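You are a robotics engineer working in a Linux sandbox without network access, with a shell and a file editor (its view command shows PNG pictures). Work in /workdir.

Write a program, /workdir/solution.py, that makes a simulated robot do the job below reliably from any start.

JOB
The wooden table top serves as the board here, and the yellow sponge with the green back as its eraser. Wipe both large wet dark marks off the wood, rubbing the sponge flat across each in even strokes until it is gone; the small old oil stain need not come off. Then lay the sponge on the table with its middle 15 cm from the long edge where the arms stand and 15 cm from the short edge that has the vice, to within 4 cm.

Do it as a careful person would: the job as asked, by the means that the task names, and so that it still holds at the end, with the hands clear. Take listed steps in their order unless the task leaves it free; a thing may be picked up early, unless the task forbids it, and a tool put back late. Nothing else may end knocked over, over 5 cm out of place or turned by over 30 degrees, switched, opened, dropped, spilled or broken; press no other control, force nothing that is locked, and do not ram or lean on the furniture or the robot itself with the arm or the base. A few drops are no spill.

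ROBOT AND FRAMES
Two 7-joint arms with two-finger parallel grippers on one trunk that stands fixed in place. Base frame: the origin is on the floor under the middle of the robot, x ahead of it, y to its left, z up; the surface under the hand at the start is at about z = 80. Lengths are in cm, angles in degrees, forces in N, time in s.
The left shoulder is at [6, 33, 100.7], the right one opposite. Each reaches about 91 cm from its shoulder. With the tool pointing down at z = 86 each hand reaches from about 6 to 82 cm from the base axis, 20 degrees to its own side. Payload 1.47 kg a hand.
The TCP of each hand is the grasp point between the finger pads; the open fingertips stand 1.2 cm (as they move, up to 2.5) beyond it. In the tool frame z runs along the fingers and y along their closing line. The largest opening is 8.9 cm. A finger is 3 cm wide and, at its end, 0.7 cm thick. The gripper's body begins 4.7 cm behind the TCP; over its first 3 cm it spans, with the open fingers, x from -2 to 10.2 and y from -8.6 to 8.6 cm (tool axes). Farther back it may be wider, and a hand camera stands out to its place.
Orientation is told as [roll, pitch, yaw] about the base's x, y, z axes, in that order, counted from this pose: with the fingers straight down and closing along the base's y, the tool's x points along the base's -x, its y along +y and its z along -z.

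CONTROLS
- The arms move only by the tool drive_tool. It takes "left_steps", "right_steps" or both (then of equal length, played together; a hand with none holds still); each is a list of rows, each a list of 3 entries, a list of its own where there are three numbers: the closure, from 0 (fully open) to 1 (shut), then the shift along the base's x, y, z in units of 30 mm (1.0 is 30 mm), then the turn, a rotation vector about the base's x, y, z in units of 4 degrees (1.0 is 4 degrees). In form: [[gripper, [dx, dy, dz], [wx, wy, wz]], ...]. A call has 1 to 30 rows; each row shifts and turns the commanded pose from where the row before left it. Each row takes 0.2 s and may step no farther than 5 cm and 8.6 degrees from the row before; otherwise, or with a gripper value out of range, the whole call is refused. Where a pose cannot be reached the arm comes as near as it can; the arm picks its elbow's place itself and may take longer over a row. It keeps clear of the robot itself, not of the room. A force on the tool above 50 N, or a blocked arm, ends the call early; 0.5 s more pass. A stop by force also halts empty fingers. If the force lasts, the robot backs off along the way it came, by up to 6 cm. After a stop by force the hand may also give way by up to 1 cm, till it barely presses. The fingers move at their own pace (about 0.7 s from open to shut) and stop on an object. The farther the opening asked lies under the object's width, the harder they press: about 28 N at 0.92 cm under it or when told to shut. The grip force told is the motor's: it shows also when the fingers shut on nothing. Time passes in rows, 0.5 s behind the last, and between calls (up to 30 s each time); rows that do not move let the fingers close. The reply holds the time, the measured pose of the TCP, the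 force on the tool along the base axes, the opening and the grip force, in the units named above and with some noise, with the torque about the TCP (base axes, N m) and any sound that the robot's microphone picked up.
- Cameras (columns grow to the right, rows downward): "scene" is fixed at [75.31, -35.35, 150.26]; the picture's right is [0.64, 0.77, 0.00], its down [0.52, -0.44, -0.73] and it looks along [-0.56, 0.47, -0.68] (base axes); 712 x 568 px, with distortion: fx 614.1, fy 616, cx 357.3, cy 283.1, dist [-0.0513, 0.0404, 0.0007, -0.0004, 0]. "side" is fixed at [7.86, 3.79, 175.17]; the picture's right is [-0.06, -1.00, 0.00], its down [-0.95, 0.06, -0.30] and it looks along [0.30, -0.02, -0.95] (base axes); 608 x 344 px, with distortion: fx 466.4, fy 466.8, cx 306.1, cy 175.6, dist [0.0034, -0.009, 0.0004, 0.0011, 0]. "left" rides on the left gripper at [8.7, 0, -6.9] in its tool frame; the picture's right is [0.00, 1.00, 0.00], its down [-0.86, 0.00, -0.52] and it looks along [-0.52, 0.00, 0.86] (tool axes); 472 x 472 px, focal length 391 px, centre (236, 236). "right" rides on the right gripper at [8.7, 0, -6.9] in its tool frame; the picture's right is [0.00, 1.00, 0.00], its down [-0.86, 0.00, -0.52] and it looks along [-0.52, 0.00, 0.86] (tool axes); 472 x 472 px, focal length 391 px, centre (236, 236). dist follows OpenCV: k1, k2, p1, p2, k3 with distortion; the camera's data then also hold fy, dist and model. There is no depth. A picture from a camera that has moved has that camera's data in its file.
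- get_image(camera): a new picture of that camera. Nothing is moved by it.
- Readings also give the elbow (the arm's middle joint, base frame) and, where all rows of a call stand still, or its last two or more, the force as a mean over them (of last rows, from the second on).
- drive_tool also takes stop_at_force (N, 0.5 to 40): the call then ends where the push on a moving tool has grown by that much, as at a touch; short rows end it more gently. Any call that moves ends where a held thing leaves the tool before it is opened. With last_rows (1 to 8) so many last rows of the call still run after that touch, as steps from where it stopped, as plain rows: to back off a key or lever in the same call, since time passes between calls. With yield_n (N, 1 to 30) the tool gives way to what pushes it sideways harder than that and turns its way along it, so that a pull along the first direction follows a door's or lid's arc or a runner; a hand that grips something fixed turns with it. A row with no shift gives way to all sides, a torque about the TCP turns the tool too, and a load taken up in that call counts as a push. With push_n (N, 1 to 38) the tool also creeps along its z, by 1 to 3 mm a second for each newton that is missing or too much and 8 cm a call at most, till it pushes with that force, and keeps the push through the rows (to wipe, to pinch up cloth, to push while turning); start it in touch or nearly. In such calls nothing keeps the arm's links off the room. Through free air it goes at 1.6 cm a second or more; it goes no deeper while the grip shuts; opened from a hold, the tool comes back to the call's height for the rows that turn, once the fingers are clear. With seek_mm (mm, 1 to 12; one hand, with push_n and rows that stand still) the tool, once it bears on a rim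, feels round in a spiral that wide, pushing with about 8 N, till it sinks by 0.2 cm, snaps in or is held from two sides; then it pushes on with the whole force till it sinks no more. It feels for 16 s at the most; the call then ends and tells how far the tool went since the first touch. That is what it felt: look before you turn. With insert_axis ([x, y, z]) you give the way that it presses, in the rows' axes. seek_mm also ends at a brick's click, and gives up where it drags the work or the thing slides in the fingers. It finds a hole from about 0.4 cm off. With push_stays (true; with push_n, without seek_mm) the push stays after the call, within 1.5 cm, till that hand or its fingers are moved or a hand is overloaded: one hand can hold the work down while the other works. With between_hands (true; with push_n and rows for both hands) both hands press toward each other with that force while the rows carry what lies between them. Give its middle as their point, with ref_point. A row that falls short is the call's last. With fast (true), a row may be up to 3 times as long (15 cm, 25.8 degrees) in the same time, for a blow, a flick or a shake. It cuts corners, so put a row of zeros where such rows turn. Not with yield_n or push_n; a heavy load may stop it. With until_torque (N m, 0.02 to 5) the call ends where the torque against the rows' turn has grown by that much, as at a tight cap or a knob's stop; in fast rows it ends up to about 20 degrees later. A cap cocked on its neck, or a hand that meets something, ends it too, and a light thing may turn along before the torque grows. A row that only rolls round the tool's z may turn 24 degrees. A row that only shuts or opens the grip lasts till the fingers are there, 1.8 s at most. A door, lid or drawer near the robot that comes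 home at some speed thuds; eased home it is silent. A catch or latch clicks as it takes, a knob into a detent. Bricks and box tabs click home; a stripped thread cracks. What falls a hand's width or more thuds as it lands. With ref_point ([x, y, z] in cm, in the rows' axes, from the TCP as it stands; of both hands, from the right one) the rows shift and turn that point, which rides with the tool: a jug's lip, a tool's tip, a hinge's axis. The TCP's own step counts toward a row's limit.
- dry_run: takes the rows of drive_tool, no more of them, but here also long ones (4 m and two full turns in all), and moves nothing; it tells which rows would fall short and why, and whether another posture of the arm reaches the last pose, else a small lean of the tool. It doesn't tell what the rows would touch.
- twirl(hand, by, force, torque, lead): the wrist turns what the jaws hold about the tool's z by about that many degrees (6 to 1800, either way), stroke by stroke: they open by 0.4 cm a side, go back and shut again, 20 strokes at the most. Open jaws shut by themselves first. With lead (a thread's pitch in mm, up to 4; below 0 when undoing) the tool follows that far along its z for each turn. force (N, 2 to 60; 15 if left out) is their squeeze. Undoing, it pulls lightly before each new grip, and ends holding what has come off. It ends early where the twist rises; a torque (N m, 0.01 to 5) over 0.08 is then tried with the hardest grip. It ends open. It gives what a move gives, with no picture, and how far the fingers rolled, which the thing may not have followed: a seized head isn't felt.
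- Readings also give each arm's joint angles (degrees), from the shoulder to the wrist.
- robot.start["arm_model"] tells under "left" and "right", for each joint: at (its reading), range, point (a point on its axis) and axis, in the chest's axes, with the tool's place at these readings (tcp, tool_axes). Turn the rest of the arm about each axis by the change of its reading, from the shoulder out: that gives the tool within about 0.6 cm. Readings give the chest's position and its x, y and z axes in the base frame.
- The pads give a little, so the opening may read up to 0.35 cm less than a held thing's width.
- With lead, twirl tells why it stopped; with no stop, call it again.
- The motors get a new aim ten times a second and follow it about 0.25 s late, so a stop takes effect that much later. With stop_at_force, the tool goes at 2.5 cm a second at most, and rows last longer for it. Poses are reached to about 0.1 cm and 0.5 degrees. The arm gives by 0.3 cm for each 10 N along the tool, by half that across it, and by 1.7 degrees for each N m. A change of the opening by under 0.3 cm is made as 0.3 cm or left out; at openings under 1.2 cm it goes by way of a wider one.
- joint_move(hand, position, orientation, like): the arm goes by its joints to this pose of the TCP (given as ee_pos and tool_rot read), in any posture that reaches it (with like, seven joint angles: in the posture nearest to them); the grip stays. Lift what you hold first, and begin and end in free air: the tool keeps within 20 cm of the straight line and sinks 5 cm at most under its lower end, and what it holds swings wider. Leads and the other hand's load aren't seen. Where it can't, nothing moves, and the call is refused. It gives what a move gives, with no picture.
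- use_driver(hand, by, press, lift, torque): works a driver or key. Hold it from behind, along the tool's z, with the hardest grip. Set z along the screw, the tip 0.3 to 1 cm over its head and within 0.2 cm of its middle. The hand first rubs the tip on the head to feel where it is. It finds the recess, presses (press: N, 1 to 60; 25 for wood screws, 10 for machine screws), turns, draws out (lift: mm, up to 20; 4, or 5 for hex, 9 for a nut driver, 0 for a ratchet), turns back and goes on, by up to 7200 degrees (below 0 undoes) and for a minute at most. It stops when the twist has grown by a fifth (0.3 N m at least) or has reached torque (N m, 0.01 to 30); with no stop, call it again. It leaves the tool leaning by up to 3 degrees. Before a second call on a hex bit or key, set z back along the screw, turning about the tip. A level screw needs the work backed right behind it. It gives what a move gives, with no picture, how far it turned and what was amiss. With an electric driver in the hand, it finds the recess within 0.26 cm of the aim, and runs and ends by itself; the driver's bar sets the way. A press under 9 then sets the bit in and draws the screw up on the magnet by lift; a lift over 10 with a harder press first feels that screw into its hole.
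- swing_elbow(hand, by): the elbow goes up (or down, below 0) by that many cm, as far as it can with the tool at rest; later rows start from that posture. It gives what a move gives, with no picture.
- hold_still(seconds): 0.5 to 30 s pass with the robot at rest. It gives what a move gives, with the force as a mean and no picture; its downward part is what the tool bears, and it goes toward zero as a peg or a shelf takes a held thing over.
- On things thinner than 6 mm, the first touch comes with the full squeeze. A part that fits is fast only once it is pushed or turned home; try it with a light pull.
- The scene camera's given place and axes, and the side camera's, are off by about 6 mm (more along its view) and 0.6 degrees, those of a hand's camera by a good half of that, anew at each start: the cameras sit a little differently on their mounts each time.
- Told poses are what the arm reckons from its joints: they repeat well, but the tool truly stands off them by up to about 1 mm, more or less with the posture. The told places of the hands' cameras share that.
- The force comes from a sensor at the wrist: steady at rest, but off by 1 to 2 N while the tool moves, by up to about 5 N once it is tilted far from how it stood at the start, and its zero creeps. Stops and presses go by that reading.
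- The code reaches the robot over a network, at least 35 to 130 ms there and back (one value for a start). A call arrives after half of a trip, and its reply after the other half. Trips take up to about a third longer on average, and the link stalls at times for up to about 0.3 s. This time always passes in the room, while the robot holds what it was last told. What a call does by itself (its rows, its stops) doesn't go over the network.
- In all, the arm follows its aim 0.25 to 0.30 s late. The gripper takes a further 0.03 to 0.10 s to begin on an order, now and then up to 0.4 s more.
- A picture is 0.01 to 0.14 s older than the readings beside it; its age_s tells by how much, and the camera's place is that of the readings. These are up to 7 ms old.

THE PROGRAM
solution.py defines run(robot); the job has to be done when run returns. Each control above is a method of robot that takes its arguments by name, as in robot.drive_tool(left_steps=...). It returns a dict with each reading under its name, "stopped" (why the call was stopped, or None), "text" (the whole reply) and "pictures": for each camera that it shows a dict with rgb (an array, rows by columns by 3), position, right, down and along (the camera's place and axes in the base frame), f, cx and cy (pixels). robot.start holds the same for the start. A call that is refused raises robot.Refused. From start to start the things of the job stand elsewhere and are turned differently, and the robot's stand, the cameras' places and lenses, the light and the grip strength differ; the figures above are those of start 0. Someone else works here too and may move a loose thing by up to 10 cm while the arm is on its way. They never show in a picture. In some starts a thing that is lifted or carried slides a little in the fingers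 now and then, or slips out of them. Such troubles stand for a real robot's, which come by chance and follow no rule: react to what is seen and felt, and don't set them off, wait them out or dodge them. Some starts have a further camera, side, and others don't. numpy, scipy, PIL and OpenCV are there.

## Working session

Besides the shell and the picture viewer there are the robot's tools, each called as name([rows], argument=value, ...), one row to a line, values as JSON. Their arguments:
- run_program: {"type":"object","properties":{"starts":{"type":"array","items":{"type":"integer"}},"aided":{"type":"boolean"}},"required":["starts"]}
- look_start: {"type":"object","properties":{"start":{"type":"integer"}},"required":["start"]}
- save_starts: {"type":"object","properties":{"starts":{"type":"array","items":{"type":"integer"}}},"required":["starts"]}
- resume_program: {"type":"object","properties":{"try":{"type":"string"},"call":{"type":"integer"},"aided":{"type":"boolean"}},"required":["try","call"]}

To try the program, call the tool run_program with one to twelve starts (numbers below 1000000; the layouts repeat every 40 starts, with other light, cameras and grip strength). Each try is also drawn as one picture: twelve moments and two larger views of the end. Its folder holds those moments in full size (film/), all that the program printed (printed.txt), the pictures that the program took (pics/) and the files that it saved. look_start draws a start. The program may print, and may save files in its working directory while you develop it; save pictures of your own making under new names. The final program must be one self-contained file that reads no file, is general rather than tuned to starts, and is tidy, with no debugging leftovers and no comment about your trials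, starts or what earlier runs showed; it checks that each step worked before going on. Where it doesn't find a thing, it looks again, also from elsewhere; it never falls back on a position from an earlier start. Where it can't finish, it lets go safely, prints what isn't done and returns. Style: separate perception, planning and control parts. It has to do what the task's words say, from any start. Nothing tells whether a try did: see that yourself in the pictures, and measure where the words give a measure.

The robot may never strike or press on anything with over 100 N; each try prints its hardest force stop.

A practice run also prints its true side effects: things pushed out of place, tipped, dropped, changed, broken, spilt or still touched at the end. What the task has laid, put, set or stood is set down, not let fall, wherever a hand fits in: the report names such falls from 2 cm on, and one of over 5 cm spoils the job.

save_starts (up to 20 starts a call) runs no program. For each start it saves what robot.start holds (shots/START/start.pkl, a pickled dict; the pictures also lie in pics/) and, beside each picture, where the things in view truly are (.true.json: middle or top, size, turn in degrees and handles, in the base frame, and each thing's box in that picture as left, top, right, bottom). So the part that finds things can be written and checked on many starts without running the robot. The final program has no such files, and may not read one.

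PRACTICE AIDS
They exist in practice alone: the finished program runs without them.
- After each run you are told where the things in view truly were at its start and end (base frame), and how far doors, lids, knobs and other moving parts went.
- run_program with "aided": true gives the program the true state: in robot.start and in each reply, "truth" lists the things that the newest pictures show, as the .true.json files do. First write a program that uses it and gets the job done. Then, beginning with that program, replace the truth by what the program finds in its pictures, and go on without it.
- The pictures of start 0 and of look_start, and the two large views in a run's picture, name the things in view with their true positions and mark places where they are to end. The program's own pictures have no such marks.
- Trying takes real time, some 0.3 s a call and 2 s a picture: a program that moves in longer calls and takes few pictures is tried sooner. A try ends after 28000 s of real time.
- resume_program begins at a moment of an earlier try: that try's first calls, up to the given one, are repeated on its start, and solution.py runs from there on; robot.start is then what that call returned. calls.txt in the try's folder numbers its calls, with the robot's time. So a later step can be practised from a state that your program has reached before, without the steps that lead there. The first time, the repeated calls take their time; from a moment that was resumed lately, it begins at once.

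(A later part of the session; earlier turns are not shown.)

```bash
cd /workdir; ls; ls runs | tail -30; cat dev/main.py
```

```text
dev
pics
runs
shots
solution.py
start0
006_start7
006_start9
007_start0
007_start10
007_start12
007_start13
007_start14
007_start17
007_start19
007_start3
007_start5
007_start6
007_start8
007_start9
008_start10
008_start16
008_start19
008_start2
008_start5
008_start6
008_start8
008_start9
009_start10
009_start14
009_start17
009_start19
009_start5
009_start6
009_start8
009_start9
"""Wipe two wet marks off a wooden table with a sponge, then lay the sponge near its corner.

Lengths are in cm, angles in degrees and forces in N, all in the robot's base frame.
"""
import itertools
import math
from dataclasses import dataclass, field, replace

import cv2
import numpy as np
from scipy import ndimage
from scipy.spatial.transform import Rotation

# The job
TABLE_Z = 80.0
SPONGE_LENGTH, SPONGE_WIDTH, SPONGE_HEIGHT = 9.0, 6.0, 3.2
MARK_COUNT = 2
MARK_AREA = (25.0, 300.0)       # cm^2; the oil stain and the knots are smaller
DROP_RANGE = 16.0               # from a mark's middle, as far as the strokes may push a drop
GOAL_FROM_EDGES = 15.0
GOAL_TOLERANCE = 2.0            # half of what the job allows

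# The robot
HANDS = ("left", "right")
SIDE = {"left": 1, "right": -1}
SHOULDER = {hand: np.array([6.0, 33.0 * SIDE[hand], 100.7]) for hand in HANDS}
ARM_REACH = 63.5                # from shoulder to wrist, a little short of straight
WRIST_BEHIND_TCP, WRIST_OFF_AXIS = 24.7, 7.6
MAX_TWIST = 150.0               # of the last joint
CAMERA_IN_TOOL = np.array([8.7, 0.0, -6.9])
FINGERTIP_DEPTH = 2.3           # beyond the TCP, when shut on the sponge
FINGER_WIDTH, FINGERTIP_SPAN, KNUCKLE_SPAN = 4.0, 10.5, 14.0    # when open, with some play
FINGER_ROWS = 0.62              # the fingers show below this part of a hand's picture
FINGERS_DOWN = Rotation.from_matrix(np.diag([-1.0, 1.0, -1.0]))
ROW_SHIFT_UNIT, ROW_TURN_UNIT, ROW_MAX_TURN, ROWS_PER_CALL = 3.0, 4.0, 8.0, 30

# How the work is done
OPEN, READY, GRIP, NARROW = 0.0, 0.1, 0.56, 0.78        # closures
FREE_STEP, CARRY_STEP, STROKE_STEP, FEEL_STEP = 4.0, 2.0, 1.2, 0.5   # cm a row
HOVER_Z = TABLE_Z + 18.0
LOOK_HEIGHT = 40.0
GRASP_Z = TABLE_Z + 1.1 + FINGERTIP_DEPTH
CARRY_Z = GRASP_Z + 3.6
DRAG_DENT = 0.8                                         # of the fingertips in the sponge's back
TURNING_ROOM, PASSING_ROOM = 13.0, 7.0                  # between the TCP and bulky things
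HOLD_FORCE, TOUCH_FORCE, WIPE_FORCE, BLOCK_FORCE = 1.5, 4.0, 8.0, 10.0
MAX_SLIDE, MAX_OFF_CENTRE = 35.0, 70.0                  # pixels; about 40 make a centimetre
MAX_ROUNDS, MAX_STEPS = 6, 40
SURVEYS = (
    {"right": [(46, -22), (70, -12)], "left": [(70, 22), (48, 4), (40, 28)]},
    {"right": [(38, -48), (62, -42), (58, -4), (36, -8)], "left": [(58, 30), (34, 12), (30, 44)]},
)


class Trouble(Exception):
    """The job cannot go on."""


class BadGrip(Exception):
    """The sponge has slid in the fingers or out of them."""


def wrap(angle, period=360.0):
    return (angle + period / 2) % period - period / 2


def heading(angle):
    return np.array([math.cos(math.radians(angle)), math.sin(math.radians(angle))])


def angle_of(vector):
    return math.degrees(math.atan2(vector[1], vector[0]))


def distance(a, b):
    return float(np.linalg.norm(np.subtract(a, b)))


def other(hand):
    return HANDS[1 - HANDS.index(hand)]


# ----------------------------------------------------------------------------- perception
# Pictures are laid onto a level plane, so that all of them share one grid of cells.

CELL = 0.2
PURE_GREEN, GREEN, TEAL = 0.7, 0.82, 1.05       # blue, as a part of green
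EDGE_SEEN = 15.0                # so much of a table edge has to show
GRID = np.stack(np.meshgrid(np.arange(5.0, 100.0, CELL), np.arange(-75.0, 70.0, CELL),
                            indexing="ij"), axis=-1)


def cell_of(point):
    index = np.round((np.asarray(point) - GRID[0, 0]) / CELL).astype(int)
    return tuple(np.clip(index, 0, np.array(GRID.shape[:2]) - 1))


def area_of(mask):
    return np.count_nonzero(mask) * CELL ** 2


def clearance_from(mask):
    """Distance from each cell to the nearest cell of the mask."""
    cells = cv2.distanceTransform((~mask).astype(np.uint8), cv2.DIST_L2, cv2.DIST_MASK_PRECISE)
    return np.minimum(cells * CELL, 100.0)


def grown(mask, by):
    return clearance_from(mask) <= by


def thick_parts(mask, width):
    """What is left of the mask without the parts narrower than the width."""
    return grown(~grown(~mask, width / 2), width / 2) & mask


def blobs(mask, least_area):
    count, labels, stats, _ = cv2.connectedComponentsWithStats(mask.astype(np.uint8))
    large = [k for k in range(1, count) if stats[k, cv2.CC_STAT_AREA] * CELL ** 2 >= least_area]
    return [labels == k for k in sorted(large, key=lambda k: -stats[k, cv2.CC_STAT_AREA])]


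def hull_of(mask):
    filled = np.zeros(mask.shape, np.uint8)
    cv2.fillConvexPoly(filled, cv2.convexHull(cv2.findNonZero(mask.astype(np.uint8))), 1)
    return filled > 0


def rectangle(centre, yaw, length, width):
    offset = GRID - centre
    return (abs(offset @ heading(yaw)) <= length / 2) & (abs(offset @ heading(yaw + 90)) <= width / 2)


def overlap(a, b):
    return np.count_nonzero(a & b) / max(1, np.count_nonzero(a | b))


def project(picture, points):
    """Pixel columns and rows of points, and whether the points lie before the camera."""
    offset = points - np.asarray(picture["position"])
    depth = offset @ np.asarray(picture["along"])
    x, y = (offset @ np.asarray(picture[axis]) / np.maximum(depth, 1.0) for axis in ("right", "down"))
    radius2 = x * x + y * y
    ahead = (depth > 1.0) & (radius2 < 2.0)
    if "dist" in picture:
        k1, k2, p1, p2, k3 = picture["dist"]
        gain = 1 + radius2 * (k1 + radius2 * (k2 + radius2 * k3))
        x, y = (x * gain + 2 * p1 * x * y + p2 * (radius2 + 2 * x * x),
                y * gain + 2 * p2 * x * y + p1 * (radius2 + 2 * y * y))
    return picture["f"] * x + picture["cx"], picture.get("fy", picture["f"]) * y + picture["cy"], ahead


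def greenish(rgb, most_blue):
    """The sponge's back has less blue in its green than the vice, unless it shines with wet."""
    red, green, blue = np.moveaxis(rgb.astype(np.float32), -1, 0)
    return (green > 25) & (red < 0.9 * green) & (blue < most_blue * green)


def with_glints(wet, glint):
    """The wet cells together with the lamps' reflections that they enclose."""
    holes = blobs(ndimage.binary_fill_holes(wet) & ~wet, 1.0)
    return np.any([wet, *(hole for hole in holes if glint[hole].mean() > 0.5)], axis=0)


class TopView:
    """A picture laid onto the level plane at height z, with its cells sorted by colour."""

    def __init__(self, picture, z=TABLE_Z, from_hand=True):
        points = np.dstack([GRID, np.full(GRID.shape[:2], z)])
        column, row, ahead = project(picture, points)
        height, width = picture["rgb"].shape[:2]
        self.seen = ahead & (column > 2) & (column < width - 3) & (row > 2) & (row < height - 3)
        if from_hand:
            behind_fingers = (row > FINGER_ROWS * height) & (abs(column - width / 2) > 0.25 * width)
            self.seen &= ~behind_fingers
        smooth = cv2.GaussianBlur(picture["rgb"].astype(np.float32), (0, 0), 1.0)
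        self.rgb = 1 + cv2.remap(smooth, column.astype(np.float32), row.astype(np.float32),
                                 cv2.INTER_LINEAR)
        red, green, blue = np.moveaxis(self.rgb, -1, 0)
        warm = self.seen & (red > 1.05 * green) & (blue < 0.8 * red) & (red > 45)
        wood_green = np.median(green[warm]) if warm.any() else 255.0
        self.glint = self.seen & ~warm & (green > 0.6 * wood_green)
        self.wet = with_glints(warm & (green < 0.6 * wood_green) & (red > 1.55 * green), self.glint)
        self.wood = warm & ~self.wet
        self.green = self.seen & greenish(self.rgb, GREEN)
        self.teal = self.seen & greenish(self.rgb, TEAL) & ~self.green


@dataclass
class Sponge:
    centre: np.ndarray
    yaw: float          # of its length

    def outline(self):
        return rectangle(self.centre, self.yaw, SPONGE_LENGTH, SPONGE_WIDTH)

    def shifted(self, by):
        return Sponge(self.centre + by, self.yaw)


def sponge_level_view(picture, from_hand=True):
    return TopView(picture, TABLE_Z + SPONGE_HEIGHT, from_hand)


def find_sponge(picture, from_hand=True):
    """The sponge, if the picture shows all of its green back; else None."""
    view = sponge_level_view(picture, from_hand)
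    best, best_fit = None, 0.78
    for most_blue in (PURE_GREEN, GREEN, TEAL):
        for blob in blobs(thick_parts(view.seen & greenish(view.rgb, most_blue), 1.0), 30.0):
            points = GRID[blob]
            sponge = Sponge(points.mean(axis=0), angle_of(np.linalg.eigh(np.cov(points.T))[1][:, 1]))
            fit = overlap(blob, sponge.outline())
            if (fit > best_fit and view.seen[grown(blob, 0.3)].all()
                    and view.green[blob].mean() > 0.4):
                best, best_fit = sponge, fit
    return best


def find_green_spot(picture, from_hand=True):
    """The middle of the largest patch that may be a part of the sponge, or None."""
    patches = blobs(thick_parts(sponge_level_view(picture, from_hand).green, 1.0), 4.0)
    return GRID[patches[0]].mean(axis=0) if patches else None


def still_in_place(picture, sponge):
    view = sponge_level_view(picture)
    outline = sponge.outline() & view.seen
    return area_of((view.green | view.teal) & outline) > 0.75 * area_of(outline)


def held_edge(picture):
    """The pixel in a hand's picture at the middle of the near end of the sponge that it holds."""
    green = greenish(cv2.GaussianBlur(picture["rgb"], (0, 0), 2.0), GREEN)
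    above_fingers = green[:round(FINGER_ROWS * len(green))]
    background, *patches = cv2.connectedComponentsWithStats(above_fingers.astype(np.uint8))[2]
    left, top, width, _, _ = max(patches, key=lambda patch: patch[cv2.CC_STAT_AREA], default=background)
    return np.array([left + width / 2, top])


def find_marks(wet, glint, wood):
    """Masks of the large dark patches that have wood all round them, the largest first."""
    marks = []
    bodies = thick_parts(wet, 1.6)
    for patch in blobs(bodies | (glint & grown(bodies, 4.0)), MARK_AREA[0]):
        if area_of(patch & bodies) < 0.3 * area_of(patch):
            continue
        mark = hull_of(patch)
        mark = hull_of(mark | (wet & grown(mark, 0.6)))
        ring = grown(mark, 2.5) & ~grown(mark, 1.0)
        if area_of(mark) <= MARK_AREA[1] and wood[ring].mean() > 0.65:
            marks.append(mark)
    return marks


def in_line(points, normal):
    """The largest group of the points that lie on one line square to the normal."""
    depth = points @ normal
    ordered = np.sort(depth)
    first = ordered[np.argmax(np.searchsorted(ordered, ordered + 0.8) - np.arange(len(ordered)))]
    return points[(depth >= first) & (depth <= first + 0.8)]


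def find_edge(top, seen, outward, normal=None):
    """The table's straight edge that faces roughly that way (an axis of the grid), or None.

    It is told as (inward normal, offset): points p on it have p @ normal == offset.
    The normal is fitted unless it is given.
    """
    beyond = np.roll(seen & ~top, -3 * np.array(outward), axis=(0, 1))
    next_is_top = np.roll(top, -np.array(outward), axis=(0, 1))
    rim = GRID[top & beyond & ~next_is_top]
    if len(rim) * CELL < EDGE_SEEN:
        return None
    if normal is None:
        angles = angle_of(outward) + np.arange(-25.0, 25.1, 0.5)
        line = max((in_line(rim, heading(angle)) for angle in angles), key=len)
        normal = np.linalg.eigh(np.cov(line.T, bias=True))[1][:, 0]
    normal = -normal if normal @ outward > 0 else normal
    line = in_line(rim, normal)
    offset = line.mean(axis=0) @ normal
    nearly_all_inside = (GRID[top] @ normal > offset - 1.5).mean() > 0.97
    return (normal, offset) if len(line) * CELL >= EDGE_SEEN and nearly_all_inside else None


@dataclass
class Table:
    corner: np.ndarray      # where the robot's edge meets the vice's edge
    inward: np.ndarray      # away from the robot's edge
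    along: np.ndarray       # away from the vice's edge
    marks: list             # masks
    free: np.ndarray        # mask of the bare or wet wood that was seen
    clutter: np.ndarray     # mask of the things on the table, but for the sponge
    room: np.ndarray        # distance to those that are large enough to stand in a hand's way

    def point(self, inward, along):
        return self.corner + inward * self.inward + along * self.along


def map_table(views, sponge):
    """The table as the views show it together, or None if its corner is not to be seen."""
    seen, wood, wet, glint, vice = (np.any([getattr(view, kind) for view in views], axis=0)
                                    for kind in ("seen", "wood", "wet", "glint", "teal"))
    tops = blobs(thick_parts(wood | wet, 1.0), 500.0)
    if not tops:
        return None
    top = ndimage.binary_fill_holes(tops[0])
    long_edge = find_edge(top, seen, (-1, 0))
    if long_edge is None:
        return None
    square = heading(angle_of(long_edge[0]) + 90.0)
    short_edges = [edge for edge in (find_edge(top, seen, (0, way), square) for way in (1, -1))
                   if edge and area_of(vice & (abs(GRID @ edge[0] - edge[1] - 6.0) < 6.0)) > 20.0]
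    if not short_edges:
        return None
    (inward, long_offset), (along, short_offset) = long_edge, short_edges[0]
    corner = long_offset * inward + short_offset * along
    inside = ((GRID - corner) @ inward > 1.0) & ((GRID - corner) @ along > 1.0)

    under_sponge = np.zeros_like(wood) if sponge is None else grown(sponge.outline(), 1.0)
    marks = find_marks(wet & inside, glint & inside & ~wood, wood | under_sponge)[:MARK_COUNT]
    not_clutter = np.any([wood, wet & ~thick_parts(wet, 3.0), under_sponge, *marks], axis=0)
    clutter = thick_parts(seen & inside & ~not_clutter, 0.8)
    return Table(corner, inward, along, marks, seen & inside & ~clutter, clutter,
                 clearance_from(thick_parts(clutter, 6.0)))


def brightening(earlier, later, reference):
    """Log ratio of two views' brightness, zero on the reference cells, and its sure part.

    The sure part leaves out what a small shift between the views would explain.
    """
    old, new = (np.log(view.rgb[..., 1]) for view in (earlier, later))
    new = new - np.median((new - old)[reference])
    low, high = ndimage.minimum_filter(old, 3), ndimage.maximum_filter(old, 3)
    return new - old, new - np.clip(new, low, high)


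@dataclass
class Mark:
    """A wet mark, followed through the rounds of wiping by views from one place."""
    centre: np.ndarray
    cells: np.ndarray                           # mask of where the wood is or has been wet
    wiper: str = None                           # the hand that has begun on it
    views: list = field(default_factory=list)   # before the first round, and after each
    gone: bool = False
< truncated lines 384-608 >
...OM],
                     key=lambda point: 2 * distance(start, point) + distance(point, end))
    return next((point for point in points if is_clear(start, point) and is_clear(point, end)), start)


def waiting_point(table, hand, mark):
    """Where the hand holds the sponge out of the view while the other hand looks at the mark."""
    aside = mark.centre + [0.0, 28.0 * SIDE[hand]]
    return table.point(12.0, max(11.0, (aside - table.corner) @ table.along))


# -------------------------------------------------------------------------------- control

class Arm:
    """One arm: its readings, its straight moves, its grip and its camera."""

    def __init__(self, robot, hand):
        self.robot, self.hand = robot, hand
        self.reply = robot.start
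        self.closure = OPEN

    def reading(self, name):
        return self.reply[f"{self.hand}_{name}"]

    @property
    def pose(self):
        turn = Rotation.from_euler("xyz", self.reading("tool_rot"), degrees=True)
        up = turn.apply([0.0, 0.0, 1.0])
        lean = math.degrees(math.acos(min(1.0, up[2]))) * heading(angle_of(up) + 90.0)
        unleant = Rotation.from_rotvec([*-lean, 0.0], degrees=True) * turn
        x, y, z = self.reading("ee_pos")
        return Pose(np.array([x, y]), z, angle_of(unleant.apply([1.0, 0.0, 0.0])), tuple(lean))

    @property
    def gripping(self):
        return self.reading("grasp_force") > HOLD_FORCE and self.reading("width") > 2.5

    @property
    def blocked(self):
        return np.linalg.norm(self.reading("force")) > BLOCK_FORCE

    def picture(self):
        return self.robot.get_image(camera=self.hand)["pictures"][self.hand]

    def row(self, shift=(0.0, 0.0, 0.0), turn=(0.0, 0.0, 0.0)):
        return [self.closure, [float(v) / ROW_SHIFT_UNIT for v in shift],
                [float(v) / ROW_TURN_UNIT for v in turn]]

    def drive(self, rows, **options):
        """Play the rows; False if they were stopped."""
        for first in range(0, len(rows), ROWS_PER_CALL):
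            steps = {f"{self.hand}_steps": rows[first:first + ROWS_PER_CALL]}
            self.reply = self.robot.drive_tool(**steps, **options)
            if self.reply["stopped"]:
                return False
        return True

    def rows_by(self, shift, step):
        count = max(1, math.ceil(np.linalg.norm(shift) / step))
        return [self.row(np.divide(shift, count))] * count

    def rows_to(self, target, step):
        """Rows along the straight line, turning the way round that keeps the wrist in range."""
        start, hand = self.pose, self.hand
        joint = self.reading("joint angles")[-1]
        start_twist = joint + wrap(twist(hand, start) - joint)
        turn = (SIDE[hand] * (twist(hand, target) - start_twist)
                + wrap(bearing(hand, target.xy) - bearing(hand, start.xy)))
        shift, tilt = target.position - start.position, np.subtract(target.lean, start.lean)
        count = max(1, math.ceil(np.linalg.norm(shift) / step),
                    math.ceil(math.hypot(turn, *tilt) / ROW_MAX_TURN))
        rotations = [replace(start, yaw=start.yaw + part * turn, lean=start.lean + part * tilt).rotation
                     for part in np.linspace(0.0, 1.0, count + 1)]
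        return [self.row(shift / count, (b * a.inv()).as_rotvec(degrees=True))
                for a, b in zip(rotations, rotations[1:])]

    def is_at(self, target):
        pose = self.pose
        return (distance(pose.position, target.position) < 0.6
                and math.degrees((pose.rotation * target.rotation.inv()).magnitude()) < 1.5)

    def move(self, target, step=FREE_STEP):
        """Go to the pose; False if the arm was stopped or does not get there."""
        for _ in range(3):
            if self.is_at(target):
                break
            if not self.drive(self.rows_to(target, step)) or self.blocked:
                return False
        return self.is_at(target)

    def feel_down(self, target):
        """Go down slowly to the pose; False if something was touched before it."""
        return self.drive(self.rows_to(target, FEEL_STEP), stop_at_force=TOUCH_FORCE)

    def rise(self):
        """Bring the empty hand straight up, clear of all that is on the table."""
        pose = self.pose
        if pose.z < HOVER_Z - 1.0:
            self.move(above(self.hand, pose, HOVER_Z))

    def travel(self, target):
        """Bring the empty hand to a pose high over the table."""
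        for _ in range(2):
            self.rise()
            self.move(target)
            if distance(self.pose.position, target.position) < 3.0:
                return
        raise Trouble(f"the {self.hand} hand does not get where it has to go")

    def set_fingers(self, closure):
        self.closure = closure
        self.drive([self.row()])

    def press(self):
        return self.drive([self.row()] * 8, push_n=WIPE_FORCE)

    def stroke(self, shift):
        return self.drive(self.rows_by([*shift, 0.0], STROKE_STEP), push_n=WIPE_FORCE)


class Job:
    """The steps of the job, each checked before the next."""

    def __init__(self, robot):
        self.robot = robot
        self.arms = {hand: Arm(robot, hand) for hand in HANDS}
        self.table = None
        self.sponge = None          # where it was last seen or let go
        self.holder = None          # the hand that has it
        self.edge = None            # where its end was in that hand's picture when it was taken
        self.marks = []
        self.laid = False

    # Looking

    def park(self, hand):
        self.arms[hand].travel(park_pose(hand))

    def look_at(self, hand, target):
        if self.holder != other(hand):
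            self.park(other(hand))
        self.arms[hand].travel(look_pose(hand, target))
        return self.arms[hand].picture()

    def fixed_pictures(self):
        return [self.robot.get_image(camera=camera)["pictures"][camera]
                for camera in self.robot.start["pictures"] if camera not in HANDS]

    def survey(self):
        """Map the table and its marks, with more views if the first do not show them all."""
        views = []
        for targets in SURVEYS:
            for hand, points in targets.items():
                for point in points:
                    picture = self.look_at(hand, point)
                    views.append(TopView(picture))
                    self.sponge = find_sponge(picture) or self.sponge
            self.table = map_table(views, self.sponge)
            if self.table and len(self.table.marks) == MARK_COUNT:
                self.marks = [Mark(GRID[cells].mean(axis=0), cells) for cells in self.table.marks]
                return
        raise Trouble("the wet marks were not both found" if self.table
                      else "the table's corner was not found")

    def sponge_hints(self):
        """Places to look for the sponge, the likeliest first."""
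        if self.sponge is not None:
            yield self.sponge.centre
        for hand in HANDS:
            self.park(hand)
        for picture in self.fixed_pictures():
            sponge = find_sponge(picture, from_hand=False)
            yield sponge.centre if sponge else find_green_spot(picture, from_hand=False)
        for targets in SURVEYS:
            yield from itertools.chain(*targets.values())

    def search_sponge(self):
        for hint in self.sponge_hints():
            for _ in range(2):
                if hint is None:
                    break
                picture = self.look_at("left" if hint[1] > 0 else "right", hint)
                sponge = find_sponge(picture)
                if sponge is not None:
                    self.sponge = sponge
                    return
                hint = find_green_spot(picture)
        raise Trouble("the sponge was not found lying with its green back up")

    # Handling the sponge

    def drag_clear(self):
        """Draw the sponge by its back to where it can be taken, unless it has just been moved."""
        expected = self.sponge.centre
        self.search_sponge()
        if distance(self.sponge.centre, expected) > 1.5:
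            return
        shift = plan_drag(self.sponge, self.table)
        hand, touch = plan_touch(self.sponge)
        arm = self.arms[hand]
        self.park(other(hand))
        arm.closure = NARROW
        arm.travel(above(hand, touch, HOVER_Z))
        arrived = (arm.move(above(hand, touch, TABLE_Z + 12.0), CARRY_STEP)
                   and arm.feel_down(touch.at(touch.z + 1.0)))
        if arrived and not arm.feel_down(touch.at(touch.z - 1.5)):
            arm.drive(arm.rows_by([0.0, 0.0, -DRAG_DENT], FEEL_STEP) + arm.rows_by([*shift, 0.0], FEEL_STEP))
            self.sponge = self.sponge.shifted(shift)
        arm.rise()

    def pick_up(self, hand):
        """Try once to take the sponge, looking again at each stage of the way down."""
        arm = self.arms[hand]
        self.park(other(hand))
        arm.closure = READY
        arm.travel(above(hand, plan_grasp(hand, self.sponge, self.table), HOVER_Z))
        sponge = find_sponge(arm.picture())
        if sponge is None:
            return self.search_sponge()
        moved = distance(sponge.centre, self.sponge.centre) > 2.5
        self.sponge = sponge
        grasp = plan_grasp(hand, sponge, self.table)
        if moved or grasp is None:
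            return
        if not (arm.move(above(hand, grasp, HOVER_Z - 3.0))
                and arm.move(above(hand, grasp, TABLE_Z + 11.0), CARRY_STEP)
                and still_in_place(arm.picture(), sponge)):
            return arm.rise()
        if not arm.feel_down(grasp):
            arm.rise()
            return self.drag_clear()
        arm.set_fingers(GRIP)
        picture = arm.picture()
        self.holder, self.edge = hand, held_edge(picture)
        column, row, _ = project(picture, grasp.point([SPONGE_LENGTH / 2, 0.0, 0.4]))
        if distance(self.edge, (column, row)) > MAX_OFF_CENTRE:
            return self.let_go()
        self.lift()

    def check_grip(self):
        arm = self.arms[self.holder]
        if not arm.gripping or distance(held_edge(arm.picture()), self.edge) > MAX_SLIDE:
            raise BadGrip

    def move_sponge(self, pose):
        arm = self.arms[self.holder]
        arrived = arm.move(pose.at(CARRY_Z), CARRY_STEP)
        if not arm.gripping or not arrived and (arm.reply["stopped"] or arm.blocked):
            raise BadGrip

    def lift(self):
        self.move_sponge(self.arms[self.holder].pose)

    def carry_to(self, xy):
        """Carry the sponge low and level over the table to the place."""
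        start = self.arms[self.holder].pose
        self.move_sponge(replace(start, xy=turning_point(self.table, start.xy, xy)))
        self.move_sponge(work_pose(self.table, xy))

    def touch_down(self):
        """Lower the sponge onto the table; False if it touches much sooner than it should."""
        arm = self.arms[self.holder]
        arm.feel_down(arm.pose.at(GRASP_Z + 0.4))
        return arm.pose.z < GRASP_Z + 1.4

    def let_go(self):
        """Set the sponge down where the hand is, if it still has it, and take the hand away."""
        arm = self.arms[self.holder]
        if arm.gripping and arm.pose.z > GRASP_Z + 1.0:
            self.touch_down()
        arm.set_fingers(OPEN)
        pose = arm.pose
        self.holder, self.sponge = None, Sponge(pose.xy, pose.yaw)
        arm.rise()

    def rest_sponge(self):
        """Set the sponge down on dry wood, to be taken anew by either hand."""
        arm = self.arms[self.holder]
        try:
            self.lift()
            self.carry_to(resting_point(self.table, self.marks, arm.pose.xy))
        except BadGrip:
            pass
        self.let_go()

    def bring_into(self, hand):
        """Go one step toward having the sponge in that hand."""
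        if self.holder:
            return self.rest_sponge()
        for picker in (hand, other(hand)):
            if plan_grasp(picker, self.sponge, self.table):
                return self.pick_up(picker)
        self.drag_clear()

    # Wiping and laying down

    def inspect(self, mark):
        """A view of the mark by the free hand, with the sponge held out of the way."""
        self.carry_to(waiting_point(self.table, self.holder, mark))
        observer = other(self.holder)
        view = TopView(self.look_at(observer, mark.centre))
        self.park(observer)
        return view

    def rub(self, points):
        """One round of even strokes through the points, from beside the mark."""
        arm = self.arms[self.holder]
        self.carry_to(points[0])
        self.check_grip()
        going = self.touch_down() and arm.press()
        for start, end in zip(points, points[1:]):
            going = going and arm.stroke(end - start)
            fingertips_clear = arm.pose.z - FINGERTIP_DEPTH > TABLE_Z + 0.2
            if not (going and fingertips_clear and arm.gripping):
                raise BadGrip
        self.lift()

    def wipe(self, mark):
        """Rub the mark for one round, and look how much is left of it."""
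        if not mark.views:
            mark.begin(self.inspect(mark), self.holder)
        self.rub(plan_strokes(self.table, mark.cells, mark.things_near()))
        mark.judge(self.inspect(mark))

    def lay(self):
        """Lay the sponge on its place, and measure where it lies once the hand has left it."""
        goal = goal_point(self.table)
        self.carry_to(goal)
        self.check_grip()
        self.let_go()
        self.search_sponge()
        self.laid = distance(self.sponge.centre, goal) < GOAL_TOLERANCE

    def work(self):
        self.survey()
        if self.sponge is None:
            self.search_sponge()
        for _ in range(MAX_STEPS):
            mark, hand = plan_next(self.table, self.marks, self.holder, self.sponge)
            try:
                if self.holder != hand:
                    self.bring_into(hand)
                elif mark is None:
                    self.lay()
                else:
                    self.wipe(mark)
            except BadGrip:
                self.rest_sponge()
            if self.laid:
                return
        raise Trouble("the sponge could not be taken and kept in hand")

    def withdraw(self):
        if self.holder:
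            self.let_go()
        for hand in HANDS:
            self.park(hand)

    def not_done(self):
        wet = MARK_COUNT - sum(mark.gone for mark in self.marks)
        return ([f"{wet} of the wet marks not seen to be gone"] if wet else []) + (
            [] if self.laid else ["the sponge is not laid on its place"])


def run(robot):
    job = Job(robot)
    for stage in (job.work, job.withdraw):
        try:
            stage()
        except (Trouble, robot.Refused) as reason:
            print(f"Stopped: {reason}")
    missing = job.not_done()
    print("Not done: " + "; ".join(missing) if missing
          else "Done: both marks are wiped off and the sponge lies on its place.")
```

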